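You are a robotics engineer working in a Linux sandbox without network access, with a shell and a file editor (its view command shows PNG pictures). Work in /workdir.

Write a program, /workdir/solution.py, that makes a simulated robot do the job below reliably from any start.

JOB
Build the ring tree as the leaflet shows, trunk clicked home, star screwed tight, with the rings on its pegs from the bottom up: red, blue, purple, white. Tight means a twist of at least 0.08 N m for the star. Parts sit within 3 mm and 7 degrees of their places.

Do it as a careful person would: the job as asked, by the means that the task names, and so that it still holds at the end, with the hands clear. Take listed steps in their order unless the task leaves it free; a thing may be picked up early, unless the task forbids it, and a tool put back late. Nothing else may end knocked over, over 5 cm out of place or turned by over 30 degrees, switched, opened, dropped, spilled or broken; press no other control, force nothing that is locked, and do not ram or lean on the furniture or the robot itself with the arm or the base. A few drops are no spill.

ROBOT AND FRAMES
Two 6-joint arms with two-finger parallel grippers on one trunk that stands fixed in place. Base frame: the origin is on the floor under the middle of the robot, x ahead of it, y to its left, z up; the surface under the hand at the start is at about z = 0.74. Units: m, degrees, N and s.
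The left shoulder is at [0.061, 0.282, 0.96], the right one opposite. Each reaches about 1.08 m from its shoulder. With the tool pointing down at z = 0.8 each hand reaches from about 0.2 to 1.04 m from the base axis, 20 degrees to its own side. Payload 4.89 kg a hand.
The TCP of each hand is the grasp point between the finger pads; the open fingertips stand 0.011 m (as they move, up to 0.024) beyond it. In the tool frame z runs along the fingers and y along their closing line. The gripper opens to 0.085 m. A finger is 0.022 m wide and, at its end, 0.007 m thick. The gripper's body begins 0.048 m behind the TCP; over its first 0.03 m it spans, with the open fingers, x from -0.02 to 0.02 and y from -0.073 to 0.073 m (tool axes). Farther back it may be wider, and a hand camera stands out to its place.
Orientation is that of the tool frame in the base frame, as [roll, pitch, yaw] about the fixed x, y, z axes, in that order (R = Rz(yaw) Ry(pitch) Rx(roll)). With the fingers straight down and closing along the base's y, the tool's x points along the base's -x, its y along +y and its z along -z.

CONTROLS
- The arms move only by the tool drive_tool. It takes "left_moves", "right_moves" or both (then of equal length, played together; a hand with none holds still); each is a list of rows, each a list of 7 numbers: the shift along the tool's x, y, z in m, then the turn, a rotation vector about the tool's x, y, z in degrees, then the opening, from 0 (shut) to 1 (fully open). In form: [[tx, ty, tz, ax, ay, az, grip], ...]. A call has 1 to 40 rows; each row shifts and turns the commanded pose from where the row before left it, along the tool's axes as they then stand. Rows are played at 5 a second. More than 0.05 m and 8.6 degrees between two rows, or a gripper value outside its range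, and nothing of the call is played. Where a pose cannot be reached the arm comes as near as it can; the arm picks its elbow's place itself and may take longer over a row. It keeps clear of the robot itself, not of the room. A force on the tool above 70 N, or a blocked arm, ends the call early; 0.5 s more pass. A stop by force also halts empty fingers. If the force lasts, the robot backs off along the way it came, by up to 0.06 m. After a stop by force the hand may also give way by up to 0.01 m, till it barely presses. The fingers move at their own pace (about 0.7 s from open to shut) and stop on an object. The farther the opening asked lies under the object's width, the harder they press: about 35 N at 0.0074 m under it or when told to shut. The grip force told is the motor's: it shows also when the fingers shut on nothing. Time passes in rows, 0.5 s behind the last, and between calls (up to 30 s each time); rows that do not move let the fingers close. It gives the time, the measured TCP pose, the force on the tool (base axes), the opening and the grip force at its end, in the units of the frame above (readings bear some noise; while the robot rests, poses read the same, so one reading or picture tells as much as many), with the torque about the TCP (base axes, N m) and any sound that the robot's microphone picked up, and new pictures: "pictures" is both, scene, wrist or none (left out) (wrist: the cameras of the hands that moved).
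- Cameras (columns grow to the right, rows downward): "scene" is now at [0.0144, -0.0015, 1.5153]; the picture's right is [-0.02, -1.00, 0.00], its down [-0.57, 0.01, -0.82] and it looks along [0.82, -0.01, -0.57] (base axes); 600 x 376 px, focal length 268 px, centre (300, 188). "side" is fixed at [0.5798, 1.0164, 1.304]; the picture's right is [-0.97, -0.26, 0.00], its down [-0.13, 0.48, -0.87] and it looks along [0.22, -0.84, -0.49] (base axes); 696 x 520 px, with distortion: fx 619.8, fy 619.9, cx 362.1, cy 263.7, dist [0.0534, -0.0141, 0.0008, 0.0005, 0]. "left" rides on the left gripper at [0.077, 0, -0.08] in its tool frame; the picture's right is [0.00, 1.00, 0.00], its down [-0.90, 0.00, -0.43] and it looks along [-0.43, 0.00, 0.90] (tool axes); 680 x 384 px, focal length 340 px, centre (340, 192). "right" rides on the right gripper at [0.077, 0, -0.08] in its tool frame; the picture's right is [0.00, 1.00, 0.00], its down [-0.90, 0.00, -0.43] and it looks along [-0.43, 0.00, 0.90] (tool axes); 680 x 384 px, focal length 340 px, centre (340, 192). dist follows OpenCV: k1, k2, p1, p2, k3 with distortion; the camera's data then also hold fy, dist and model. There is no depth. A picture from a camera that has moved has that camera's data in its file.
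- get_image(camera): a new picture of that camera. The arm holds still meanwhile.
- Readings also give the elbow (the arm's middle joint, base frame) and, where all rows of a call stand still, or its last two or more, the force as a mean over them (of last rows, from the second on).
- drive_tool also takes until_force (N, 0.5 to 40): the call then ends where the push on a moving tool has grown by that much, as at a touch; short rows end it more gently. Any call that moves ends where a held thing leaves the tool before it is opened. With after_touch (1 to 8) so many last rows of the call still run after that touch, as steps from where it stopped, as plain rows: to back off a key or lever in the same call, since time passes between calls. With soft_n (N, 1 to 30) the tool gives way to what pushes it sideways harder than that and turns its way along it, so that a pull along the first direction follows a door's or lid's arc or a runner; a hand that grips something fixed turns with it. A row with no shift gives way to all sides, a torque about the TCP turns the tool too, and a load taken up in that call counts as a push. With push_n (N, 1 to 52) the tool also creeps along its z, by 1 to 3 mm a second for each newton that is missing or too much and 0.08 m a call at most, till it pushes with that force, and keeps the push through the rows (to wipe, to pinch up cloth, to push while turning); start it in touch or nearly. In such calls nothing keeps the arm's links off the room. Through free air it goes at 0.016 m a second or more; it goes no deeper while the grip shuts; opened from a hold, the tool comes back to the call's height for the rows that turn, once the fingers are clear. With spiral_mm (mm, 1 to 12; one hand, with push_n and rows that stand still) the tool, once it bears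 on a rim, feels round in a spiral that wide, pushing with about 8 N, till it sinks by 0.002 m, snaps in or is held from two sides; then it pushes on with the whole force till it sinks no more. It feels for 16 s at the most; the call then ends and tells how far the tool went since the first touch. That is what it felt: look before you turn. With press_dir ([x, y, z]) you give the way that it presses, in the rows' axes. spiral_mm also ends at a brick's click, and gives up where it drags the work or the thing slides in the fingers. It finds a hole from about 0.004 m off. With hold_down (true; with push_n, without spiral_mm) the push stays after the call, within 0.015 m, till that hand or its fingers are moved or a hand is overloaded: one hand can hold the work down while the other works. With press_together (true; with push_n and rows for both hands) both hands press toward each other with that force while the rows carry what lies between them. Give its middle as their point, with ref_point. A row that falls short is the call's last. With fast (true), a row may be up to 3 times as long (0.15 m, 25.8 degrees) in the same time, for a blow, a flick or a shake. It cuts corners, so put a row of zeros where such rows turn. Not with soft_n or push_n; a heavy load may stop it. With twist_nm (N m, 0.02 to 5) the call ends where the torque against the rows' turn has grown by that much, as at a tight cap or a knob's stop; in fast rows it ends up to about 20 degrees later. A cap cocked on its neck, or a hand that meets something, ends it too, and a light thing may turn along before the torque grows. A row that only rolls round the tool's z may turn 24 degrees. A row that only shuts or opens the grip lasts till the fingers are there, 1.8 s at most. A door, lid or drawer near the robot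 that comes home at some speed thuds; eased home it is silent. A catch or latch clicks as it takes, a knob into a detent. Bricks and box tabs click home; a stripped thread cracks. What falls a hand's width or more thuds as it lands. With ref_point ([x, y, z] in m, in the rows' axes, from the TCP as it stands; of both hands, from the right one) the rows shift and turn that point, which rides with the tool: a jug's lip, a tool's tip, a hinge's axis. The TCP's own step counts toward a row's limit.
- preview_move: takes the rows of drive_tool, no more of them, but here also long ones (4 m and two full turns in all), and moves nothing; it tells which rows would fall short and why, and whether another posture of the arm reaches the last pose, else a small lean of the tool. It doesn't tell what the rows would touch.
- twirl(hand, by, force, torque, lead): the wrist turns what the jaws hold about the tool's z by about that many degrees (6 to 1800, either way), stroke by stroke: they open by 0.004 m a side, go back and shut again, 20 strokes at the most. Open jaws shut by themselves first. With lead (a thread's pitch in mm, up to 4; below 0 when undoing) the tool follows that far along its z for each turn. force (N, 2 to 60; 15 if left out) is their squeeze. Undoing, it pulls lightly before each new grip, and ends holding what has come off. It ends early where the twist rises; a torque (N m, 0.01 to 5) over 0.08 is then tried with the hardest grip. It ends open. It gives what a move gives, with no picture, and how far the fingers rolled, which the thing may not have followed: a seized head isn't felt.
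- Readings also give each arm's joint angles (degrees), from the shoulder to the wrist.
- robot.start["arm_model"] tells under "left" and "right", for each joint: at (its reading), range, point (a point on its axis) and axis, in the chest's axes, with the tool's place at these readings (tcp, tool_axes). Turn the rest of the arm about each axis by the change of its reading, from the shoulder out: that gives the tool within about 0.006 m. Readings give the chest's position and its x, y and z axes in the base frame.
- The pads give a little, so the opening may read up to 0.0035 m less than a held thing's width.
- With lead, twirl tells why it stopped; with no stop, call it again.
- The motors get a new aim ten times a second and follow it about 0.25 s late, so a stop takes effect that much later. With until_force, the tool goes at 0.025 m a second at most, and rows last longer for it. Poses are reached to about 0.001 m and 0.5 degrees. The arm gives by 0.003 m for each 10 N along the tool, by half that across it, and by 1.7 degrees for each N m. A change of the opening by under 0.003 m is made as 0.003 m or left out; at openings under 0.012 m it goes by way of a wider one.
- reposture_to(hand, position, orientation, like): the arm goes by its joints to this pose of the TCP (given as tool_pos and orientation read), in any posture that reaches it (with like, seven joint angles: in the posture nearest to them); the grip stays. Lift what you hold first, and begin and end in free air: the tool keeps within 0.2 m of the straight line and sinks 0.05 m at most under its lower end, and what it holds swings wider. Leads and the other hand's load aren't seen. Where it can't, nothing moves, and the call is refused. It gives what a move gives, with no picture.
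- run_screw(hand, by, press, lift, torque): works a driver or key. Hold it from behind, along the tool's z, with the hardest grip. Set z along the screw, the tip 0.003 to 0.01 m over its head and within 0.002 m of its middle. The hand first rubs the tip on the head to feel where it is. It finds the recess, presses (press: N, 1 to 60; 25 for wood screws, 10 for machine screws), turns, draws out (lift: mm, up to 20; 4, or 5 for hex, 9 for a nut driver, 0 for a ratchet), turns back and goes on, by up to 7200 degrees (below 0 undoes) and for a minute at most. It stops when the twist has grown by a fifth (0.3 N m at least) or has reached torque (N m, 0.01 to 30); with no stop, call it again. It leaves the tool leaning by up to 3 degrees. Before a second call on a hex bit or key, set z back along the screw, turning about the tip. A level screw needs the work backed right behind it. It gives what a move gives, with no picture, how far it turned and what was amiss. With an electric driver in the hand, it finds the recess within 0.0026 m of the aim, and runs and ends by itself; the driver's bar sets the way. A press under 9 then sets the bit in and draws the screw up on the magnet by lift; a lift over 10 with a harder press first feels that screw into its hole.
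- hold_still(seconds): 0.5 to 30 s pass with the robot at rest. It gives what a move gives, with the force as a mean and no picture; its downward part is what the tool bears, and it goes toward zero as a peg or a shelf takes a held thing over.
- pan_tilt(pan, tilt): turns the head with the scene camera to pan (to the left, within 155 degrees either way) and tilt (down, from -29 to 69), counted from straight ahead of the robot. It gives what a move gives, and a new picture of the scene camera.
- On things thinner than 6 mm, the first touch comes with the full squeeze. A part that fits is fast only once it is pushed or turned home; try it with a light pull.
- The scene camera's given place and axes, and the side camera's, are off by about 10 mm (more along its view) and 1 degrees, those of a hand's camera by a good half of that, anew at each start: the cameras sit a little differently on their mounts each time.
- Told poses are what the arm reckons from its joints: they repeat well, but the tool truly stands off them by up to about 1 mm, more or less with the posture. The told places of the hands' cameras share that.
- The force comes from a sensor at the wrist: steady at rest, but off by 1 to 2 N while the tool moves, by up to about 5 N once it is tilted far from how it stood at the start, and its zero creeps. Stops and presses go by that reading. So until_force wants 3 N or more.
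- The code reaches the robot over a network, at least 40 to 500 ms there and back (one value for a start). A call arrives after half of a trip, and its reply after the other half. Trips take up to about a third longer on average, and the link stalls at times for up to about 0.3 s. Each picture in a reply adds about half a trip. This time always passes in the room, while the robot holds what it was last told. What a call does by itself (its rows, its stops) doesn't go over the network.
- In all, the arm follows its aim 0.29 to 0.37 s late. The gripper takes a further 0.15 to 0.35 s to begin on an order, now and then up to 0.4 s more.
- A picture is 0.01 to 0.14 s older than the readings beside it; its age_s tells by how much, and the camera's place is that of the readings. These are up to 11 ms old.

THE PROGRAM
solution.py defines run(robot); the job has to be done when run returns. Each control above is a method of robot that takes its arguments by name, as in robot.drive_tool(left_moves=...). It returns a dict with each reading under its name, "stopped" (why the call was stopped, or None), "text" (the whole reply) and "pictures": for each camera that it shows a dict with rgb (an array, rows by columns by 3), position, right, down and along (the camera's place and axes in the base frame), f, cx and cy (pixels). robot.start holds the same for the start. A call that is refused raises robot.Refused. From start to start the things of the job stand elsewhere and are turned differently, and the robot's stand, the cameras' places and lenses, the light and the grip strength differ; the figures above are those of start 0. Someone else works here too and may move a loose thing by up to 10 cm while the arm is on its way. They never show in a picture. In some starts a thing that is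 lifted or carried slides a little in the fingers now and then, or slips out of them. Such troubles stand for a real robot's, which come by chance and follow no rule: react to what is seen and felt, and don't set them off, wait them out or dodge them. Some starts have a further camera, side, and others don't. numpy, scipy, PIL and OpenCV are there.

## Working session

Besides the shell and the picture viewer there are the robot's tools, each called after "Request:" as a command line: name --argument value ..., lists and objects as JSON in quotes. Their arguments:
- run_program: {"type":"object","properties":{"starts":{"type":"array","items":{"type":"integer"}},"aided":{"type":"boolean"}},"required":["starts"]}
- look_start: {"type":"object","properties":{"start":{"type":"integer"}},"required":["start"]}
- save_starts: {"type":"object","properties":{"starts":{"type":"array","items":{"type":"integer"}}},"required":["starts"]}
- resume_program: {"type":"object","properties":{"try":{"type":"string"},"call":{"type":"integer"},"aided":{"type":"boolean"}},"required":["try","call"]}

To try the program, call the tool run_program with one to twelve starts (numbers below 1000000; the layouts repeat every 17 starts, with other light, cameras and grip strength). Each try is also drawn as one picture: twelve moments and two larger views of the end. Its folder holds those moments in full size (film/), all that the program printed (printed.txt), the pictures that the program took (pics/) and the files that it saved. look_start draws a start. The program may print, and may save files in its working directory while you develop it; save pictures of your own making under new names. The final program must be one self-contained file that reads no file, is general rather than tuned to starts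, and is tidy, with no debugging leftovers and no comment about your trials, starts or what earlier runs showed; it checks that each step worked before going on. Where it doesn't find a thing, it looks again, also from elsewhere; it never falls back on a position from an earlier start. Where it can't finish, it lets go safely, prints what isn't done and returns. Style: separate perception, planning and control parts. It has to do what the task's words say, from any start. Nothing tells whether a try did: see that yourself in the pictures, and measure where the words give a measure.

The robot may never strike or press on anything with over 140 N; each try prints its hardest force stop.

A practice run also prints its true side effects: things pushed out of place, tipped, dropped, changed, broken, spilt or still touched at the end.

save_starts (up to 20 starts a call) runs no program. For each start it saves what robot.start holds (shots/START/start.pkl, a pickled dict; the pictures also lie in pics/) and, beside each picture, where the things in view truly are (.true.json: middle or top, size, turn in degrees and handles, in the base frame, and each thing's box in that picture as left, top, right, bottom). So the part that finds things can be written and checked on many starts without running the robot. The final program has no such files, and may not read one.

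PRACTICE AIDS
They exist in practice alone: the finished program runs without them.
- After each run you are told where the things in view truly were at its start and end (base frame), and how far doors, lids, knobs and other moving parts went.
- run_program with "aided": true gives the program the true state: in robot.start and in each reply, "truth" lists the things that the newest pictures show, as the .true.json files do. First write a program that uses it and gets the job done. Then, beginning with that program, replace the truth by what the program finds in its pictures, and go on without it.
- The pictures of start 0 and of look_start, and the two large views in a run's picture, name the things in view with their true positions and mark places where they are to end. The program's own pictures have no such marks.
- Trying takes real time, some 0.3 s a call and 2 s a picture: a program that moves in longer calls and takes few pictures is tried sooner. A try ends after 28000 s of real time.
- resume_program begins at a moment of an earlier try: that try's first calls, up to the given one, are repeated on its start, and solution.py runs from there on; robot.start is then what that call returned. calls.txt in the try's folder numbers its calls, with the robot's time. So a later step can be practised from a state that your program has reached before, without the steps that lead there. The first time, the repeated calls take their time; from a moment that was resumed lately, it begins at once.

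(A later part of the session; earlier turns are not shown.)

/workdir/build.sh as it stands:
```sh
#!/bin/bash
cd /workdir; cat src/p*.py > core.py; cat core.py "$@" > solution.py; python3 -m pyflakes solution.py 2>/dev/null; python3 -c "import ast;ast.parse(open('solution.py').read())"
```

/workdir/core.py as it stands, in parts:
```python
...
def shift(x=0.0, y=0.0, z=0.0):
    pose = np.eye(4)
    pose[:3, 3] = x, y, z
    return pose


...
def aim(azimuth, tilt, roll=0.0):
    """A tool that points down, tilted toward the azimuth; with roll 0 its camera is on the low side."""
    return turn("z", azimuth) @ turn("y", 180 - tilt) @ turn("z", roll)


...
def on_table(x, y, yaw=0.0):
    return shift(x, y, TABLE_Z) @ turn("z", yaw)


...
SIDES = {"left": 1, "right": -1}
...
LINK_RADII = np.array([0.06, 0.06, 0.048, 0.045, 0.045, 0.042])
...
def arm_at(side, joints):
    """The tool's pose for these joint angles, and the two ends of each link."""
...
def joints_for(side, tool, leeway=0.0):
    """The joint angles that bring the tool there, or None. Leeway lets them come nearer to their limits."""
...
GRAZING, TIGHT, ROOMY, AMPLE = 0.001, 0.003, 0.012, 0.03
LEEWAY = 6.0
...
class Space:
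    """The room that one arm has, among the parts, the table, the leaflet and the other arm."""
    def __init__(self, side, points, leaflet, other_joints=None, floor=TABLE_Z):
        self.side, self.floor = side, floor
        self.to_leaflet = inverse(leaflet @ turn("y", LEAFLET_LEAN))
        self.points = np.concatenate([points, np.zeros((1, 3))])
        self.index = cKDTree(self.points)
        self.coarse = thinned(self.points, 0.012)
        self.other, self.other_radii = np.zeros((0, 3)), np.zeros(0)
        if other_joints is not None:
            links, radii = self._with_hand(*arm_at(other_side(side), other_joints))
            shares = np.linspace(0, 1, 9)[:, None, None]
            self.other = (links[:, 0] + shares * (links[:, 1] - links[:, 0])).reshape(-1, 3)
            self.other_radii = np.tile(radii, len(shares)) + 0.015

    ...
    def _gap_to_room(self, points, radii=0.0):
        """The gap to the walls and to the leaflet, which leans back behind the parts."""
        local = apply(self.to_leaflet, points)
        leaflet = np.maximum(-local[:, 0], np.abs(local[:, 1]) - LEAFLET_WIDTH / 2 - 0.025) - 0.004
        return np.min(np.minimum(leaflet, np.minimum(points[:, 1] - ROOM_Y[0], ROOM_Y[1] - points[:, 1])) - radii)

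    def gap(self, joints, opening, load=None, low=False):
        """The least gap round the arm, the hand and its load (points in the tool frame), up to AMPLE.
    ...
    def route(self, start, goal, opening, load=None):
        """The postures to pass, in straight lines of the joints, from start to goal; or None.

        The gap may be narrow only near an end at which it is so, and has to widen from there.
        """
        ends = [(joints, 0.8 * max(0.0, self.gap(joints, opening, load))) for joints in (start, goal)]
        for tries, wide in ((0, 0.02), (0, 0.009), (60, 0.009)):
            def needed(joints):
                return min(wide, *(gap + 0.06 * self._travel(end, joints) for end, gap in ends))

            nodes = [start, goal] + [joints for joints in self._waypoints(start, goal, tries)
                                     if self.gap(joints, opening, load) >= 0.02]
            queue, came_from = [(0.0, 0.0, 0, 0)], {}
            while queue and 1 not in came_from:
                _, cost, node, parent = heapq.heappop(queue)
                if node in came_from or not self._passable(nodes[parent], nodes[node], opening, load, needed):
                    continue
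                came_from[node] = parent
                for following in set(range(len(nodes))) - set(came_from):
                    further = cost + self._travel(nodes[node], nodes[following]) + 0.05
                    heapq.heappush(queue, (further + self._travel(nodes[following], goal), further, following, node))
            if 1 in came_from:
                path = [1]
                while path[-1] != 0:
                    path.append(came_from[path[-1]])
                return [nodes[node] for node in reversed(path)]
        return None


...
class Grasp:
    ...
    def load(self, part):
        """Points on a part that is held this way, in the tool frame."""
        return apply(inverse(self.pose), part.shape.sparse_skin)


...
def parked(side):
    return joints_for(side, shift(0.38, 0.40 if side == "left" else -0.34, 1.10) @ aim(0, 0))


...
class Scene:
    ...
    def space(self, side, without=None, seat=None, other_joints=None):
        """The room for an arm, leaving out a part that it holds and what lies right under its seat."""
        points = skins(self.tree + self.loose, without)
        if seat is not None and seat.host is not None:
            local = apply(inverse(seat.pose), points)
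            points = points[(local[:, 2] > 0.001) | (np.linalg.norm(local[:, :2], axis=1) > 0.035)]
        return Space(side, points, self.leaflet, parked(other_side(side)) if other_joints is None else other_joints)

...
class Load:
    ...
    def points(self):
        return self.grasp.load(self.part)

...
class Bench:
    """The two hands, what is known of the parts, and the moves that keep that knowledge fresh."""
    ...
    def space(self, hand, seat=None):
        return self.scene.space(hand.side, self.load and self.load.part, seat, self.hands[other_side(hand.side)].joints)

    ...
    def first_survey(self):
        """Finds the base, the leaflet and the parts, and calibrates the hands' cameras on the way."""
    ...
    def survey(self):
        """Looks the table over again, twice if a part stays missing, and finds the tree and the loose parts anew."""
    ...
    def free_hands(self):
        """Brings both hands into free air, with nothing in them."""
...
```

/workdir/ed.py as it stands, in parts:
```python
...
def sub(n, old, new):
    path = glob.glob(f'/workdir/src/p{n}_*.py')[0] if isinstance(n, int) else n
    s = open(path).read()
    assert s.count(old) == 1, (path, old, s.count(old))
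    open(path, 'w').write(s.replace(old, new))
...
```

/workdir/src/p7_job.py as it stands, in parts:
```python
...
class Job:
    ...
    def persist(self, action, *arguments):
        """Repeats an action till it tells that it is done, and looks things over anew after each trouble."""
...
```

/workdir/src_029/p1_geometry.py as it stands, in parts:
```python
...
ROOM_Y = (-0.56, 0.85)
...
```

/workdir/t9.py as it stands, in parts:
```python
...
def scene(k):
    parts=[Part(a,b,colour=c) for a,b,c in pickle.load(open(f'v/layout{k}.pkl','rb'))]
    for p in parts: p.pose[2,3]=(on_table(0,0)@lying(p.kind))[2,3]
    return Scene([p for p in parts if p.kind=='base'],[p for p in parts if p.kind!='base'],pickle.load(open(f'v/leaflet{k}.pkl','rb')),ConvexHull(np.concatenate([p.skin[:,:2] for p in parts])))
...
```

```bash
cd /workdir && cat src/p5_control.py src/p7_job.py && sed -n 1,60p src/p4_grasps.py
```

```text
# ======================================================================================
# 4. Control
# ======================================================================================

class Trouble(Exception):
    """A step didn't work out."""


class Hand:
    """Moves one arm, and keeps track of where it was told to be."""

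    MOST_ROWS = 40

    def __init__(self, robot, side):
        self.robot, self.side = robot, side
        self.reply = robot.start
        self.mount = NOMINAL_MOUNT
        self.reading_error = np.zeros(3)
        self.pose = self.measured_pose
        self.opening = self.width
        self.sounds = []

    @property
    def measured_pose(self):
        rotation = Rotation.from_euler("xyz", self.reply[self.side + "_orientation"], degrees=True)
        return make_pose(self.reply[self.side + "_tool_pos"] - self.reading_error, rotation.as_matrix())

    @property
    def height(self):
        return self.measured_pose[2, 3]

    @property
    def width(self):
        return self.reply[self.side + "_width"]

    @property
    def force(self):
        return np.array(self.reply[self.side + "_ft_force"])

    @property
    def torque(self):
        return np.array(self.reply[self.side + "_ft_torque"])

    @property
    def joints(self):
        return np.delete(self.reply[self.side + "_joint angles"], 2)

    def play(self, poses, **options):
        """Drives the tool through the poses, one to a row; tells why it was stopped, if it was."""
        for first in range(0, len(poses), self.MOST_ROWS):
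            rows, pose = [], self.pose
            for following in poses[first:first + self.MOST_ROWS]:
                step, pose = inverse(pose) @ following, following
                swing = Rotation.from_matrix(step[:3, :3]).as_rotvec(degrees=True)
                rows.append([*map(float, step[:3, 3]), *map(float, swing), min(1.0, self.opening / FULL_OPENING)])
            try:
                self.reply = self.robot.drive_tool(**{self.side + "_moves": rows}, **options)
            except self.robot.Refused as refusal:
                raise Trouble(f"a move of the {self.side} hand was refused: {refusal}") from refusal
            stopped, self.pose = self.reply["stopped"], pose
            self.sounds += str(self.reply.get("heard") or "").replace(",", " ").split()
            if distance(pose, self.measured_pose) > 0.025 and "push_n" not in options:
                stopped = stopped or "the arm fell short"
            if stopped or "push_n" in options or "soft_n" in options:
                self.pose = self.measured_pose
            if stopped:
                return stopped
        return None

    @staticmethod
    def _eased(pose_at, stride):
        """Poses along a curve that start and end gently, with no row longer than the stride."""
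        for count in itertools.count(3):
            poses = [pose_at(share * share * (3 - 2 * share)) for share in np.linspace(0, 1, count + 1)]
            if all(distance(a, b) < stride and angle_between(a, b) < 8 for a, b in zip(poses, poses[1:])):
                return poses[1:]

    def _sweep(self, poses):
        stopped = self.play(poses + poses[-1:])
        if stopped:
            raise Trouble(f"a move of the {self.side} hand was stopped: {stopped}")
        if distance(self.pose, self.measured_pose) > 0.002:
            self.pose = self.measured_pose

    def travel(self, postures, stride):
        """Passes through the postures in free air."""
        poses = []
        for a, b in zip(postures, postures[1:]):
            poses += self._eased(lambda share: arm_at(self.side, a + share * (b - a))[0], stride)
        self._sweep(poses)

    def slide(self, goal, stride=0.02):
        """Goes in a straight line through free air."""
        self._sweep(self._eased(lambda share: between(self.pose, goal, share), stride))

    def feel(self, goal, force, crawl=0.0, stride=0.01, **options):
        """Goes in a straight line, the last stretch at a crawl; tells whether it met that much force."""
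        length = max(distance(self.pose, goal), angle_between(self.pose, goal) / 400, 1e-4)
        crawl = min(crawl, length)
        marks = np.r_[np.linspace(0, length - crawl, 1 + math.ceil((length - crawl) / stride))[1:],
                      np.linspace(length - crawl, length, 1 + math.ceil(crawl / 0.0012))[1:]]
        poses = [between(self.pose, goal, mark / length) for mark in marks]
        return bool(self.play(poses, until_force=force, **options))

    def weigh(self, pose):
        """Takes a small step, rests, and gives the mean force there."""
        self.play([pose] * 4)
        return self.force

    def press(self, force, seconds, **options):
        """Pushes straight down with that force."""
        down = [float(value) for value in -self.pose[2, :3]]
        self.play([self.pose] * round(5 * seconds), push_n=force, press_dir=down, **options)

    def ease_off(self):
        """Rises from a hard press, under which the arm has given way."""
        self.play([raised(self.pose, height) for height in (0.015, 0.03, 0.03)])
        self.pose = self.measured_pose

    def spin(self, centre, degrees, stride, **options):
        """Turns the tool clockwise round a vertical axis; tells why it was stopped, if it was."""
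        angles = np.linspace(0, degrees, 1 + math.ceil(abs(degrees) / stride))[1:]
        poses = [shift(*centre) @ turn("z", -angle) @ shift(*-centre) @ self.pose for angle in angles]
        return self.play(poses, **options)

    def roll(self, degrees):
        """Turns the empty hand quickly round its own axis."""
        angles = np.linspace(0, degrees, 1 + math.ceil(abs(degrees) / 23))[1:]
        self.play([self.pose @ turn("z", angle) for angle in angles])

    def roll_to(self, angle):
        """How far the tool, pointing down, turns clockwise till the wrist stands that far past its middle."""
        return angle + SIDES[self.side] * self.joints[5]

    def grip(self, opening):
        self.opening = max(0.0, opening)
        self.play([self.pose] * 2)

    def look(self):
        """Takes a picture. The camera's place tells the tool's pose more steadily than the readings do."""
        view = View(self.robot.get_image(camera=self.side)["pictures"][self.side], self.width, self.mount)
        self.reading_error = self.reply[self.side + "_tool_pos"] - view.tool[:3, 3]
        self.pose = view.tool
        return view


# ======================================================================================
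# 6. The job
# ======================================================================================

class Job:
    """Works through the leaflet, and gets back on track after trouble."""

    MOST_TRIES, MOST_REPEATS = 18, 6

    def __init__(self, robot):
        self.bench = Bench(robot)
        self.scene = self.bench.scene
        self.done = set()

    def build(self):
        self.bench.first_survey()
        self.persist(self.prepare)
        for _ in range(3):
            for step in STEPS:
                if step not in self.done:
                    self.persist(self.advance, step)
                    self.done.add(step)
                    self.scene.failures.clear()
            self.persist(self.inspect)
            if len(self.done) == len(STEPS):
                return
        raise Trouble("parts don't stay on the tree")

    def persist(self, action, *arguments):
        """Repeats an action till it tells that it is done, and looks things over anew after each trouble."""
        unsure, reasons = False, ["it took too many moves"]
        for _ in range(self.MOST_TRIES):
            try:
                if unsure:
                    self.bench.free_hands()
                    self.bench.survey()
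                unsure = False
                if action(*arguments):
                    return
            except Trouble as trouble:
                unsure = not isinstance(trouble, Moved)
                reasons.append(str(trouble))
                if unsure and reasons[-self.MOST_REPEATS:].count(str(trouble)) == self.MOST_REPEATS:
                    break
        raise Trouble(reasons[-1])

    def prepare(self):
        """Makes one move toward having the base and all parts where the hands can work; tells when they are."""
        base, site = self.scene.tree[0], self.scene.site()
        if site is None:
            raise Trouble("there is no place to build the tree")
        plan = self.scene.timely_move(site)
        if plan is None and distance(site, base.pose) < 0.001:
            base.pose = site
            return True
        plan = plan or self.scene.direct(base, Seat("base", site))
        if plan is None:
            raise Trouble("the base can't be brought within reach")
        self.bench.carry_out(plan)
        return False

    def advance(self, step):
        """Makes one move toward a step; tells when it is done."""
        if not self.scene.has(step):
            plan = self.scene.plan(step)
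            if plan is None:
                self.bench.doubted = self.scene.parts_for(step)
                raise Trouble(f"no {step.name} was found within reach")
            self.bench.carry_out(plan)
            if plan.seat.host is None:
                return False
        if step.kind == "trunk":
            self.bench.click_trunk()
        if step.kind == "star":
            self.bench.tighten_star()
        return True

    def inspect(self):
        """Looks whether the rings and the star are still on the tree, and takes back the steps of any that aren't."""
        bench, tree = self.bench, self.scene.tree
        views = list(bench.views_round(tree[1].middle, 0.34))
        if views:
            bench.look_at_tree(views)
        lost = [part for part in tree if part.kind in ("ring", "star") and not bench.view_showing(part, views)]
        if lost:
            self.scene.tree = [part for part in tree if part not in lost]
            self.done = {step for step in self.done if self.scene.has(step)}
            bench.survey()
        return True


def run(robot):
    job = Job(robot)
    try:
        job.build()
        print("The ring tree is built, its trunk clicked home and its star tight.")
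    except Trouble as trouble:
        undone = [str(step) for step in STEPS if step not in job.done] or ["the last look at the tree"]
        print(f"Stopped because {trouble}. Not done:", "; ".join(undone))
    finally:
        job.bench.withdraw()


# ---- grasps

@dataclass(eq=False)
class Grasp:
    """A way to hold a part; one that isn't final serves only to put it down on the table again."""
    pose: np.ndarray
    width: float
    cost: float
    opening: float
    final: bool = True

    def load(self, part):
        """Points on a part that is held this way, in the tool frame."""
        return apply(inverse(self.pose), part.shape.sparse_skin)


def pinch(width, bottom, top, tilt, roll=0, cost=0.0, frame=np.eye(4)):
    """A grasp on a frame's z axis between two heights, with the tool tilted toward its x."""
    tool, tip = aim(0, tilt, roll), fingertip(width)
    pad = apply(tool, [(x, 0, tip - back) for x in np.linspace(-PAD_HALF_WIDTH, PAD_HALF_WIDTH, 12)
                       for back in np.linspace(0, PAD_LENGTH, 20)])
    height = bottom - pad[:, 2].min()
    pose = frame @ shift(-pad[pad[:, 2] + height <= top, 0].mean(), 0, height) @ tool
    return Grasp(pose, width, cost + abs(tilt) / 60 + roll / 900, min(FULL_OPENING, width + 0.018))


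def centred(tool, nominal):
    """The tool's pose in a part's frame, once the pads have drawn the part to their middle."""
    miss = inverse(nominal) @ tool
    return nominal @ shift(miss[0, 3], 0, miss[2, 3]) @ turn("y", math.degrees(math.asin(miss[0, 2])))


def bough_grasps(kind):
    """Across the plate; by a peg, to draw a far bough nearer; and by its faces, if it has fallen on its side."""
    options = [pinch(0.03, 0.002, PLATE_HEIGHT, tilt, roll, offset / 0.07, shift(-offset))
               for offset in (0, 0.012, 0.025, 0.04, 0.055) if offset < BOUGH_LENGTHS[kind] / 2 - 0.02
               for tilt, roll in ((0, 0), (15, 0), (28, 0), (40, 0), (0, 180), (20, 180), (40, 180))]
    for grasp in options:
        from_lens = np.linalg.norm(apply(inverse(grasp.pose @ NOMINAL_MOUNT), shape_of(kind).skin), axis=1).min()
        grasp.cost += 0.8 * ramp(from_lens, 0.045, 0.02)
    options += [pinch(0.0164, 0.0115, 0.019, 40, roll, 4 + abs(swing) / 40, shift(x) @ turn("z", 90 + swing))
                for x in peg_offsets(kind) for swing in (0, -20, 20, -40, 40) for roll in (0, 180)]
    by_faces = [pinch(0.0115, 0.019, 0.03, tilt, roll, 1 + abs(x) / 0.03, shift(x, -0.015, 0.0058) @ turn("x", -90))
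                for x in (0, -0.03, 0.03) if abs(x) < max(0.01, BOUGH_LENGTHS[kind] / 2 - 0.045)
                for tilt in (0, -25, 25) for roll in (0, 180)]
    return options + [replace(grasp, opening=0.023, final=False) for grasp in by_faces]


def trunk_grasps():
    """Across the trunk, with the tool square to it or pointing toward its foot."""
    return [pinch(0.014, 0.002, 0.014, tilt, roll, abs(along - 0.09) / 0.1 - tilt / 36 + 1 - roll / 450,
                  inverse(lying("trunk")) @ shift(along - TRUNK_LENGTH / 2) @ turn("z", 180))
            for along in (0.09, 0.115, 0.14, 0.17, 0.195) for tilt in (0, 22, 45) for roll in (0, 180)]


def star_grasps():
    """By its sides or its faces, to turn it round or stand it up; by its faces from above, to screw it on."""
    sideways = [pinch(0.031, 0.002, 0.016, tilt, roll, 0.5, inverse(lying("star")) @ shift(-0.012) @ turn("z", 180))
```

```bash
cd /workdir && python3 -c "
import pickle,numpy as np
s=pickle.load(open('shots/116/start.pkl','rb'))
for k,v in s.items():
    if k not in('pictures','text','arm_model'): print(k,v)
"; ls shots; ls runs | tail -15; cat runs/032_start116/log.txt
```

```text
stopped None
time_s 0.0
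left_tool_pos [0.5787, 0.2053, 1.0851]
left_orientation [-180.0, 0.0, 179.8]
left_ft_force [0.0, 0.0, 0.0]
left_ft_torque [0.0, 0.0, 0.0]
left_width 0.0851
left_grip_force 0.1
left_joint angles [8.7, 7.7, 0.0, 90.2, 97.9, 90.0, 8.5]
left_elbow [0.1149, 0.404, 1.3808]
right_tool_pos [0.677, -0.3812, 1.0717]
right_orientation [-179.9, 0.0, 180.0]
right_ft_force [0.0, 0.0, 0.0]
right_ft_torque [0.0, 0.0, 0.0]
right_width 0.0851
right_grip_force 0.1
right_joint angles [-8.9, 15.8, 0.0, 82.3, 98.1, 90.1, -8.9]
right_elbow [0.1751, -0.431, 1.369]
chest position [-0.0, 0.0001, 0.96]
chest axes [[1.0, 0.0, 0.0], [0.0, 1.0, 0.0], [0.0, 0.0, 1.0]]
head pan, tilt [6.8, 45.6]
0
1
10
11
116
12
13
14
15
16
2
3
4
5
6
7
8
9
031_start96
031_start97
031_start98
032_start102
032_start103
032_start105
032_start106
032_start108
032_start109
032_start110
032_start112
032_start113
032_start114
032_start116
032_start117
   0.0 TROUBLE no free way for the right hand
   5.2 TROUBLE no free way for the right hand
   5.2 END cpu 0 calls 2
```

```bash
cd /workdir && ./build.sh && cat > t35.py <<'E'
import pickle,sys,numpy as np
from core import *
s=pickle.load(open(f'shots/{sys.argv[1]}/start.pkl','rb'))
class R: start=s
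b=Bench(R)
for side in SIDES:
    h=b.hands[side]
    st=joints_for(side,h.pose,3*LEEWAY); print(side,st,h.joints)
    sp=b.space(h)
    print('gap start',sp.gap(st,h.width),'parked',parked(side),sp.gap(parked(side),h.width))
    tool,links=arm_at(side,st)
    print(links[2:].reshape(-1,3).round(3))
    print(sp._gap_to_room(links[2:].reshape(-1, 3), np.repeat(LINK_RADII[2:], 2)))
    print(sp.route(st,parked(side),h.width))
E
python3 t35.py 116; grep -n "ROOM_Y" -r src; grep -n -A8 "^def parked" src/p4_grasps.py
```

```text
left [ 8.6758964   7.69381388 90.23507167 97.92888555 90.          8.4758964 ] [ 8.7  7.7 90.2 97.9 90.   8.5]
gap start 0.03 parked [-21.12791907 -28.17202769 117.09795707  88.92592938  90.
 -21.12791907] 0.03
[[0.116 0.411 1.381]
 [0.5   0.353 1.327]
 [0.505 0.383 1.327]
 [0.48  0.22  1.327]
 [0.45  0.225 1.327]
 [0.579 0.205 1.327]
 [0.579 0.205 1.357]
 [0.579 0.205 1.217]]
0.3905828754537837
[array([ 8.6758964 ,  7.69381388, 90.23507167, 97.92888555, 90.        ,
        8.4758964 ]), array([-21.12791907, -28.17202769, 117.09795707,  88.92592938,
        90.        , -21.12791907])]
right [-8.88040206 15.7657728  82.34983716 98.13104722 90.09880127 -8.88041537] [-8.9 15.8 82.3 98.1 90.1 -8.9]
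gap start -0.012374473530086874 parked [ -9.93306152 -26.64421629 116.3326808   89.68846451  90.
  -9.93306152] 0.03
[[ 0.174 -0.438  1.369]
 [ 0.558 -0.498  1.314]
 [ 0.553 -0.527  1.314]
 [ 0.578 -0.365  1.314]
 [ 0.549 -0.361  1.314]
 [ 0.677 -0.381  1.314]
 [ 0.677 -0.381  1.344]
 [ 0.677 -0.381  1.204]]
-0.012374473530086874
None
src/p2_perception.py:550:    ys = np.arange(*ROOM_Y, 3 * step)
src/p3_planning.py:136:        return np.min(np.minimum(leaflet, np.minimum(points[:, 1] - ROOM_Y[0], ROOM_Y[1] - points[:, 1])) - radii)
src/p1_geometry.py:34:ROOM_Y = (-0.56, 0.85)
269:def parked(side):
270-    return joints_for(side, shift(0.38, 0.40 if side == "left" else -0.34, 1.10) @ aim(0, 0))
271-
272-
273-@dataclass(eq=False)
274-class Scene:
275-    """The tree so far, the loose parts, the leaflet, the area that the parts were laid out on, and failed holds."""
276-    tree: list
277-    loose: list
```

View /workdir/shots/116/pics/000_scene.png

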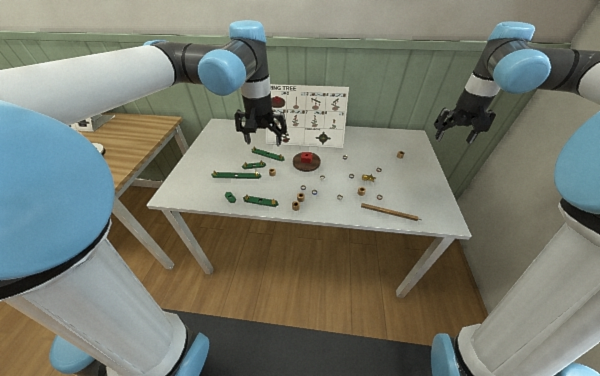

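Request:
save_starts --starts '[5000,5001,5002,5003,5004,5005,5006,5007,5008,5009,5010,5011,5012,5013,5014,5015,5016,5017,5018,5019]'

```text
shots/5000: start.pkl, pics/000_scene.true.json, pics/000_right.true.json, pics/000_left.true.json, pics/000_side.true.json
shots/5001: start.pkl, pics/000_scene.true.json, pics/000_right.true.json, pics/000_left.true.json, pics/000_side.true.json
shots/5002: start.pkl, pics/000_scene.true.json, pics/000_right.true.json, pics/000_left.true.json, pics/000_side.true.json
shots/5003: start.pkl, pics/000_scene.true.json, pics/000_right.true.json, pics/000_left.true.json, pics/000_side.true.json
shots/5004: start.pkl, pics/000_scene.true.json, pics/000_right.true.json, pics/000_left.true.json, pics/000_side.true.json
shots/5005: start.pkl, pics/000_scene.true.json, pics/000_right.true.json, pics/000_left.true.json, pics/000_side.true.json
shots/5006: start.pkl, pics/000_scene.true.json, pics/000_right.true.json, pics/000_left.true.json, pics/000_side.true.json
shots/5007: start.pkl, pics/000_scene.true.json, pics/000_right.true.json, pics/000_left.true.json, pics/000_side.true.json
shots/5008: start.pkl, pics/000_scene.true.json, pics/000_right.true.json, pics/000_left.true.json, pics/000_side.true.json
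shots/5009: start.pkl, pics/000_scene.true.json, pics/000_right.true.json, pics/000_left.true.json, pics/000_side.true.json
shots/5010: start.pkl, pics/000_scene.true.json, pics/000_right.true.json, pics/000_left.true.json, pics/000_side.true.json
shots/5011: start.pkl, pics/000_scene.true.json, pics/000_right.true.json, pics/000_left.true.json, pics/000_side.true.json
shots/5012: start.pkl, pics/000_scene.true.json, pics/000_right.true.json, pics/000_left.true.json, pics/000_side.true.json
shots/5013: start.pkl, pics/000_scene.true.json, pics/000_right.true.json, pics/000_left.true.json, pics/000_side.true.json
shots/5014: start.pkl, pics/000_scene.true.json, pics/000_right.true.json, pics/000_left.true.json, pics/000_side.true.json
shots/5015: start.pkl, pics/000_scene.true.json, pics/000_right.true.json, pics/000_left.true.json, pics/000_side.true.json
shots/5016: start.pkl, pics/000_scene.true.json, pics/000_right.true.json, pics/000_left.true.json, pics/000_side.true.json
shots/5017: start.pkl, pics/000_scene.true.json, pics/000_right.true.json, pics/000_left.true.json, pics/000_side.true.json
shots/5018: start.pkl, pics/000_scene.true.json, pics/000_right.true.json, pics/000_left.true.json, pics/000_side.true.json
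shots/5019: start.pkl, pics/000_scene.true.json, pics/000_right.true.json, pics/000_left.true.json, pics/000_side.true.json
```

```bash
cd /workdir && cat > t36.py <<'E'
import pickle,sys,os,numpy as np
from core import *
for n in sorted(os.listdir('shots'),key=int):
    s=pickle.load(open(f'shots/{n}/start.pkl','rb'))
    class R: start=s
    b=Bench(R); out=[]
    for side in SIDES:
        h=b.hands[side]
        st=joints_for(side,h.pose,3*LEEWAY)
        sp=b.space(h)
        r=sp.route(st,parked(side),h.width)
        out.append(f"{s[side+'_tool_pos']} {s[side+'_orientation'][2]:7.1f} gap {sp.gap(st,h.width):.3f} {'NOROUTE' if r is None else len(r)}")
    print(n,int(n)%17,*out, s['chest position'])
E
python3 t36.py
```

```text
0 0 [0.5765, 0.2891, 1.0294]  -180.0 gap 0.030 2 [0.5695, -0.1804, 1.0661]  -180.0 gap 0.030 2 [0.0001, 0.0, 0.96]
1 1 [0.6309, 0.3192, 0.9949]  -180.0 gap 0.030 2 [0.5721, -0.1562, 0.9942]  -180.0 gap 0.030 2 [0.0, -0.0002, 0.96]
2 2 [0.6318, 0.2735, 1.0763]   180.0 gap 0.030 2 [0.6574, -0.2759, 1.048]   180.0 gap 0.030 2 [0.0, 0.0001, 0.9601]
3 3 [0.5121, 0.3394, 1.0719]   180.0 gap 0.030 2 [0.6304, -0.1401, 0.9912]   180.0 gap 0.030 2 [-0.0001, -0.0, 0.96]
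4 4 [0.5713, 0.2966, 1.0463]   180.0 gap 0.030 2 [0.6798, -0.2519, 0.9933]  -180.0 gap 0.030 2 [-0.0, 0.0, 0.9599]
5 5 [0.5953, 0.3071, 1.0946]  -180.0 gap 0.030 2 [0.5505, -0.1056, 1.0576]   180.0 gap 0.030 2 [-0.0001, 0.0001, 0.9599]
6 6 [0.6335, 0.2939, 1.0463]   179.9 gap 0.030 2 [0.5338, -0.1715, 1.0557]   180.0 gap 0.030 2 [-0.0002, 0.0, 0.9599]
7 7 [0.4947, 0.2647, 1.0522]  -179.9 gap 0.030 2 [0.6718, -0.1389, 0.9976]  -180.0 gap 0.030 2 [0.0001, -0.0001, 0.96]
8 8 [0.5911, 0.26, 1.0577]   180.0 gap 0.030 2 [0.602, -0.2089, 1.031]   180.0 gap 0.030 2 [-0.0001, 0.0, 0.9598]
9 9 [0.6052, 0.3232, 1.0345]  -180.0 gap 0.030 2 [0.6334, -0.2155, 1.0811]  -180.0 gap 0.030 2 [-0.0, -0.0001, 0.96]
10 10 [0.5639, 0.2496, 0.9864]  -180.0 gap 0.030 2 [0.7076, -0.2478, 1.0117]   179.9 gap 0.030 2 [-0.0001, -0.0001, 0.9598]
11 11 [0.5494, 0.1104, 1.0682]  -180.0 gap 0.030 2 [0.6969, -0.3717, 1.0395]   180.0 gap -0.005 NOROUTE [0.0001, -0.0, 0.96]
12 12 [0.5974, 0.2728, 1.0357]  -180.0 gap 0.030 2 [0.6744, -0.3138, 0.9969]  -180.0 gap 0.030 2 [0.0, -0.0001, 0.9599]
13 13 [0.5789, 0.2863, 1.0561]   180.0 gap 0.030 2 [0.5519, -0.0996, 1.0091]   180.0 gap 0.030 2 [0.0001, 0.0, 0.9601]
14 14 [0.652, 0.1916, 1.0417]   180.0 gap 0.030 2 [0.5912, -0.347, 1.0578]   180.0 gap 0.017 2 [0.0002, -0.0, 0.96]
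15 15 [0.5709, 0.2772, 1.0047]  -180.0 gap 0.030 2 [0.5981, -0.1968, 1.0948]   180.0 gap 0.030 2 [0.0001, 0.0, 0.9599]
16 16 [0.5632, 0.3697, 1.018]  -180.0 gap 0.030 2 [0.692, -0.1703, 0.9931]   180.0 gap 0.030 2 [0.0, 0.0002, 0.9599]
116 14 [0.5787, 0.2053, 1.0851]   179.8 gap 0.030 2 [0.677, -0.3812, 1.0717]   180.0 gap -0.012 NOROUTE [-0.0, 0.0001, 0.96]
5000 2 [0.4828, 0.2844, 1.09]   180.0 gap 0.030 2 [0.6425, -0.1761, 1.0627]  -180.0 gap 0.030 2 [-0.0001, -0.0, 0.9601]
5001 3 [0.5217, 0.4164, 1.0914]   180.0 gap 0.030 2 [0.5424, -0.1434, 1.0221]  -180.0 gap 0.030 2 [0.0, 0.0001, 0.9599]
5002 4 [0.6255, 0.2958, 1.0744]   180.0 gap 0.030 2 [0.5997, -0.2389, 1.0236]  -180.0 gap 0.030 2 [0.0001, 0.0001, 0.96]
5003 5 [0.6407, 0.4061, 1.0779]   180.0 gap 0.030 2 [0.6705, -0.22, 1.0604]  -180.0 gap 0.030 2 [0.0001, 0.0001, 0.9599]
5004 6 [0.5778, 0.3284, 1.0734]  -179.9 gap 0.030 2 [0.5352, -0.167, 1.0827]  -179.9 gap 0.030 2 [-0.0001, 0.0004, 0.96]
5005 7 [0.6002, 0.3937, 1.0162]   179.9 gap 0.030 2 [0.6411, -0.2432, 1.0157]  -180.0 gap 0.030 2 [-0.0, -0.0, 0.9599]
5006 8 [0.6353, 0.223, 1.0266]   180.0 gap 0.030 2 [0.6154, -0.2852, 0.9947]   180.0 gap 0.030 2 [-0.0001, -0.0, 0.9601]
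5007 9 [0.6828, 0.4115, 1.0663]  -180.0 gap 0.030 2 [0.6066, -0.2305, 1.0528]   180.0 gap 0.030 2 [0.0001, -0.0001, 0.9601]
5008 10 [0.5183, 0.2141, 1.0564]   180.0 gap 0.030 2 [0.6256, -0.2183, 1.0081]  -180.0 gap 0.030 2 [-0.0001, -0.0, 0.9603]
5009 11 [0.6082, 0.2045, 1.0832]  -180.0 gap 0.030 2 [0.4968, -0.3241, 1.029]  -180.0 gap 0.030 2 [0.0001, -0.0, 0.96]
5010 12 [0.6658, 0.3429, 1.0532]   180.0 gap 0.030 2 [0.6836, -0.2866, 1.0411]  -180.0 gap 0.030 2 [-0.0, 0.0001, 0.96]
5011 13 [0.5613, 0.2856, 0.9922]   180.0 gap 0.030 2 [0.5871, -0.1777, 1.0596]   180.0 gap 0.030 2 [0.0003, 0.0, 0.9601]
5012 14 [0.5415, 0.1457, 1.0024]  -180.0 gap 0.030 2 [0.6844, -0.3669, 1.0224]  -180.0 gap -0.001 3 [0.0001, 0.0, 0.96]
5013 15 [0.5491, 0.3363, 1.0759]   180.0 gap 0.030 2 [0.6523, -0.2043, 0.9959]   180.0 gap 0.030 2 [-0.0001, -0.0, 0.9599]
5014 16 [0.6021, 0.3703, 1.0565]   180.0 gap 0.030 2 [0.5432, -0.1381, 1.0793]   180.0 gap 0.030 2 [-0.0001, 0.0, 0.96]
5015 0 [0.7154, 0.3157, 1.019]  -179.9 gap 0.030 2 [0.65, -0.2323, 1.0119]   180.0 gap 0.030 2 [0.0001, 0.0001, 0.9599]
5016 1 [0.5811, 0.318, 1.0471]   180.0 gap 0.030 2 [0.5432, -0.1372, 1.0912]  -180.0 gap 0.030 2 [-0.0, 0.0001, 0.9599]
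5017 2 [0.6499, 0.3176, 1.0225]   179.9 gap 0.030 2 [0.5425, -0.1394, 0.9985]  -180.0 gap 0.030 2 [-0.0001, -0.0001, 0.9598]
5018 3 [0.5387, 0.4272, 1.0881]  -180.0 gap 0.030 2 [0.5442, -0.1351, 1.0272]  -180.0 gap 0.030 2 [-0.0002, -0.0, 0.9599]
5019 4 [0.526, 0.3024, 1.0417]   180.0 gap 0.030 2 [0.5189, -0.212, 1.0933]   179.9 gap 0.030 2 [0.0002, 0.0001, 0.9602]
```

```bash
cd /workdir && cp -r src src_032 && python3 - <<'E'
from ed import *
sub(3,"""        self.side, self.floor = side, floor
""","""        self.side, self.floor, self.walls = side, floor, ROOM_Y
""")
sub(3,"""        return np.min(np.minimum(leaflet, np.minimum(points[:, 1] - ROOM_Y[0], ROOM_Y[1] - points[:, 1])) - radii)
""","""        walls = np.minimum(points[:, 1] - self.walls[0], self.walls[1] - points[:, 1])
        return np.min(np.minimum(leaflet, walls) - radii)

    def make_room_for(self, joints):
        \"\"\"Takes the walls to stand farther out, if the arm is already past where they were supposed.\"\"\"
        ys, margin = arm_at(self.side, joints)[1][2:, :, 1], LINK_RADII[2] + TIGHT
        self.walls = min(self.walls[0], ys.min() - margin), max(self.walls[1], ys.max() + margin)
""")
sub(3,"""        ends = [(joints, 0.8 * max(0.0, self.gap(joints, opening, load))) for joints in (start, goal)]
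""","""        self.make_room_for(start)
        ends = [(joints, 0.8 * max(0.0, self.gap(joints, opening, load))) for joints in (start, goal)]
""")
sub('src/p7_job.py',"""        self.bench.first_survey()
        self.persist(self.prepare)
""","""        self.persist(self.find_kit)
        self.persist(self.prepare)
""")
sub('src/p7_job.py',"""                if unsure:
                    self.bench.free_hands()
                    self.bench.survey()
""","""                if unsure:
                    self.bench.free_hands()
                if unsure and self.scene.area:
                    self.bench.survey()
""")
sub('src/p7_job.py',"""    def prepare(self):
""","""    def find_kit(self):
        self.bench.first_survey()
        return True

    def prepare(self):
""")
E
./build.sh && python3 t36.py | awk '{print $1,$2,$(NF-13),$(NF-12),$(NF-11),$(NF-5),$(NF-4),$(NF-3)}' | tr '\n' ';'; sed -n 25,40p src/p1_geometry.py; cat dev_log.py
```

```text
0 0 -180.0 gap 0.030 gap 0.030 2;1 1 -180.0 gap 0.030 gap 0.030 2;2 2 180.0 gap 0.030 gap 0.030 2;3 3 180.0 gap 0.030 gap 0.030 2;4 4 180.0 gap 0.030 gap 0.030 2;5 5 -180.0 gap 0.030 gap 0.030 2;6 6 179.9 gap 0.030 gap 0.030 2;7 7 -179.9 gap 0.030 gap 0.030 2;8 8 180.0 gap 0.030 gap 0.030 2;9 9 -180.0 gap 0.030 gap 0.030 2;10 10 -180.0 gap 0.030 gap 0.030 2;11 11 -180.0 gap 0.030 gap 0.006 3;12 12 -180.0 gap 0.030 gap 0.030 2;13 13 180.0 gap 0.030 gap 0.030 2;14 14 180.0 gap 0.030 gap 0.017 2;15 15 -180.0 gap 0.030 gap 0.030 2;16 16 -180.0 gap 0.030 gap 0.030 2;116 14 179.8 gap 0.030 gap 0.006 2;5000 2 180.0 gap 0.030 gap 0.030 2;5001 3 180.0 gap 0.030 gap 0.030 2;5002 4 180.0 gap 0.030 gap 0.030 2;5003 5 180.0 gap 0.030 gap 0.030 2;5004 6 -179.9 gap 0.030 gap 0.030 2;5005 7 179.9 gap 0.030 gap 0.030 2;5006 8 180.0 gap 0.030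 gap 0.030 2;5007 9 -180.0 gap 0.030 gap 0.030 2;5008 10 180.0 gap 0.030 gap 0.030 2;5009 11 -180.0 gap 0.030 gap 0.030 2;5010 12 180.0 gap 0.030 gap 0.030 2;5011 13 180.0 gap 0.030 gap 0.030 2;5012 14 -180.0 gap 0.030 gap 0.006 3;5013 15 180.0 gap 0.030 gap 0.030 2;5014 16 180.0 gap 0.030 gap 0.030 2;5015 0 -179.9 gap 0.030 gap 0.030 2;5016 1 180.0 gap 0.030 gap 0.030 2;5017 2 179.9 gap 0.030 gap 0.030 2;5018 3 -180.0 gap 0.030 gap 0.030 2;5019 4 180.0 gap 0.030 gap 0.030 2;from scipy.spatial import ConvexHull, cKDTree
from scipy.spatial.transform import Rotation

# ======================================================================================
# 1. Geometry and shapes
# ======================================================================================

UP = np.array([0.0, 0.0, 1.0])
TABLE_Z = 0.74
ROOM_Y = (-0.56, 0.85)
LEAFLET_WIDTH, LEAFLET_LEAN = 0.42, 20.0


def shift(x=0.0, y=0.0, z=0.0):
    pose = np.eye(4)
    pose[:3, 3] = x, y, z


# ---- development hooks
import pickle as _pk, time as _time, traceback as _tb
_LOG = open("log.txt", "w", buffering=1)
_VIEWS, _FITS, _T = [], [], [0.0]
np.set_printoptions(precision=4, suppress=True, linewidth=200)
def say(*a): print("%6.1f" % _T[0], *a, file=_LOG)
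def _delta(a, b):
    return "d(mm)=%s r=%s" % (((b[:3, 3] - a[:3, 3]) * 1000).round(1), Rotation.from_matrix(b[:3, :3] @ a[:3, :3].T).as_rotvec(degrees=True).round(1))
_look = Hand.look
def _look2(self):
    before = self.pose; v = _look(self); v.number = len(_VIEWS); v.truth = _LAST[0].get('truth')
    _VIEWS.append({k: x for k, x in v.__dict__.items() if k != "rgb"}); cv2.imwrite("v%03d.png" % v.number, v.rgb[..., ::-1])
    say("   look", self.side[0], "v%d" % v.number, "call", _CALLS[0], _delta(before, v.tool), "re", (self.reading_error * 1000).round(1), "w", self.width)
    return v
Hand.look = _look2
_CALLS, _LAST = [0], [None]
_init = Hand.__init__
class _Counting:
    def __init__(s, r): s.r = r
    def __getattr__(s, n):
        a = getattr(s.r, n)
        if n in ("drive_tool", "get_image", "hold_still", "twirl", "pan_tilt"):
            def f(**k):
                _CALLS[0] += 1
                _LAST[0] = a(**k)
                return _LAST[0]
            return f
        return a
def _init2(self, robot, side): _init(self, _Counting(robot), side)
Hand.__init__ = _init2
_play = Hand.play
def _play2(self, poses, **o):
    goal = poses[-1]; r = _play(self, poses, **o); _T[0] = self.reply["time_s"]
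    extra = {k: v for k, v in self.reply.items() if not k.startswith(("left", "right", "chest", "head")) and k not in ("time_s", "text", "pictures", "stopped", "truth", "taken", "stops so far") and not k.startswith("stopped in") and v}
    if r or o or extra or len(poses) == 2:
        say("   play", self.side[0], len(poses), {k: v for k, v in o.items() if k != "press_dir"}, "stop:", r and r.replace("stopped in ", "").replace("the force on the tool changed by as much as was asked", "TOUCH").split(";")[0], "off", ((self.measured_pose - goal)[:3, 3] * 1000).round(1), "z %.4f" % (self.height - TABLE_Z), "F", self.force.round(1), "Tz %.3f" % self.torque[2], "j6 %.0f" % self.joints[5], "w", self.width, extra or "")
    return r
Hand.play = _play2
def _wrap_fit(name, pose_of, kinds_of):
    f = globals()[name]
    def g(*a, **k):
        views = a[0] if isinstance(a[0], list) else [a[0]]
        before = pose_of(a).copy(); fit = f(*a, **k)
        if _QUIET[0] == 0:
            pieces = kinds_of(a, before)
            say("  ", name, pieces[0][0], "v", [v.number for v in views], "sc %.2f sn %.2f n %d" % (fit.score, fit.snug, fit.edges), _delta(before, fit.pose))
            _FITS.append((name, [(v.number, v.mount) for v in views], pieces, before, fit.pose, fit.score))
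        return fit
    globals()[name] = g
_QUIET = [0]
_sightings = sightings
def sightings(*a, **k):
    _QUIET[0] += 1
    try: return _sightings(*a, **k)
    finally: _QUIET[0] -= 1
_wrap_fit("locate", lambda a: a[2], lambda a, b: [(a[1], np.eye(4))])
_wrap_fit("follow_load", lambda a: a[2], lambda a, b: [(a[1], np.eye(4))])
_wrap_fit("follow_tree", lambda a: a[1][0].pose, lambda a, b: [(p.kind, inverse(b) @ p.pose) for p in a[1]])
_wrap_fit("follow_bough", lambda a: a[1].pose, lambda a, b: [(a[1].kind, np.eye(4))])
_find_parts = find_parts
def find_parts(views, *a, **k):
    r = _find_parts(views, *a, **k)
    if r: say("FOUND v", [v.number for v in views], len(r), "; ".join("%s %.3f %.3f s%.2f" % (p.kind, *p.middle[:2], p.score) + (" %s" % p.colour_votes.round(0) if p.kind == "ring" else "") for p in r))
    return r
_identify = identify
def identify(views, close, kinds, cloud, others):
    r = _identify(views, close, kinds, cloud, others)
    T = [t for v in close for t in v.truth or [] if r and r.kind.split()[-1] in t['name']]
    t = min(T, key=lambda t: np.linalg.norm(r.middle - t['centre']), default=None)
    say("HUNT", kinds, "at", cloud.mean(axis=0).round(3), "v", [v.number for v in close], r and (r.kind, r.middle.round(3), "lean %.0f" % lean(r.pose)), t and ("err", ((r.middle - t['centre']) * 1000).round(), t['tilt']))
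    return r
_fit_stray = fit_stray
def fit_stray(views, kind, cloud, others):
    fit = _fit_stray(views, kind, cloud, others)
    say("   stray", kind, "sc %.2f sn %.2f share %.2f" % (fit.score, fit.snug, fit.share))
    for v in views: _FITS.append(("stray", [(v.number, v.mount)], [(kind, np.eye(4))], fit.pose, fit.pose, fit.score))
    return fit
_survey = Bench.survey
def _survey2(self):
    keep_state(self, "s%03d" % _CALLS[0]); say("SURVEY call", _CALLS[0], "doubted", [p.name for p in self.doubted]); _survey(self); say("SURVEYED missing", dict(self.scene.missing()))
Bench.survey = _survey2
_pick = Bench.pick
def _pick2(self, plan):
    g = plan.grasp
    keep_state(self, "s%03d" % _CALLS[0])
    say("PICK", plan.part.name, plan.part.middle[:2].round(3), plan.side, "tilt", round(180 - lean(g.pose)), "cam", "low" if g.pose[2, 0] <= 1e-6 else "high", "at", g.pose[:3, 3].round(3), "cost %.1f" % plan.cost, "to", plan.seat.host.kind if plan.seat.host else plan.seat.pose[:2, 3].round(3), "call", _CALLS[0])
    return _pick(self, plan)
Bench.pick = _pick2
_drag = Bench.drag
def _drag2(self, plan):
    tool = plan.part.pose @ plan.grasp.pose
    keep_state(self, "s%03d" % _CALLS[0])
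    say("DRAG", plan.part.name, plan.part.middle.round(3), plan.side, "tilt", round(180 - lean(tool)), "az", round(bearing(tool[:3, 2])), "w %.3f" % plan.grasp.width, "cost %.1f" % plan.cost, "by", (plan.seat.pose - plan.part.pose)[:2, 3].round(3), "call", _CALLS[0])
    return _drag(self, plan)
Bench.drag = _drag2
_tinit = Trouble.__init__
def _tinit2(self, *a):
    Exception.__init__(self, *a); say("TROUBLE", *a)
Trouble.__init__ = _tinit2
def _save(bench=None):
    _pk.dump((_VIEWS, _FITS), open("fits.pkl", "wb"))
def keep_state(bench, name):
    s = bench.scene
    _pk.dump(dict(tree=[(p.kind, p.pose, p.colour, p.colour_votes, p.score) for p in s.tree], loose=[(p.kind, p.pose, p.colour, p.colour_votes, p.score) for p in s.loose], leaflet=s.leaflet, area=s.area.points, mounts={k: h.mount for k, h in bench.hands.items()}, sounds={k: h.sounds for k, h in bench.hands.items()}, calls=_CALLS[0]), open(name + ".pkl", "wb"))
def load_state(bench, path):
    d, s = _pk.load(open(path, "rb")), bench.scene
    s.tree, s.loose = ([Part(k, p, sc, v, c) for k, p, c, v, sc in d[n]] for n in ("tree", "loose"))
    s.leaflet, s.area = d["leaflet"], ConvexHull(d["area"])
    for k, h in bench.hands.items(): h.mount, h.sounds = d["mounts"][k], d["sounds"][k]
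    _CALLS[0] = d["calls"]

_presence = presence
def presence(view, kind, pose, others=()):
    r = _presence(view, kind, pose, others)
    say("   presence", kind, "v%d" % view.number, "%.2f" % r, band_votes(view, pose, others).round(1) if kind == "ring" else "")
    return r
_run = run
def run(robot):
    t0 = _time.process_time()
    try:
        _run(robot)
    except Exception:
        say(_tb.format_exc()); print("CRASH")
    say("END cpu %.0f calls %d" % (_time.process_time() - t0, _CALLS[0]))
    _save()
```

```bash
cd /workdir && cat > t37.py <<'E'
import numpy as np
from core import *
rng=np.random.default_rng(0); bad=0
for i in range(300):
    mid=rng.uniform(-0.2,0.2); 
    P={'left':(rng.uniform(.45,.78),mid+rng.uniform(.14,.32),rng.uniform(.95,1.12)),'right':(rng.uniform(.45,.78),mid-rng.uniform(.14,.32),rng.uniform(.95,1.12))}
    J={s:joints_for(s,shift(*P[s])@aim(0,0),18) for s in P}
    if any(j is None for j in J.values()): print('unreach',P); continue
    sp=Space('right',np.zeros((0,3)),on_table(1.2,0),J['left'])
    r=sp.route(J['right'],parked('right'),0.085)
    sl=Space('left',np.zeros((0,3)),on_table(1.2,0),parked('right'))
    l=sl.route(J['left'],parked('left'),0.085)
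    if r is None or l is None: bad+=1; print(i,{k:np.round(v,2) for k,v in P.items()},r is None,l is None, sp.gap(J['right'],.085))
print(bad)
E
time python3 t37.py
```

```text
unreach {'left': (0.4548530806385719, 0.48262569221406226, 1.1168031568112786), 'right': (0.765879359271618, 0.020392953768008953, 1.1153468983499024)}
unreach {'left': (0.7772758146728185, -0.011886434967026432, 1.1184654883263656), 'right': (0.5477484988790773, -0.3787450187628893, 1.0427301468930075)}
0
real	0m28.080s
user	0m28.167s
sys	0m0.054s
```

```bash
cd /workdir && ./build.sh dev_log.py && awk 'length>120' core.py; grep -oE "^(def|class) \w+" core.py | sort | uniq -d
```

```text
(no output)
```

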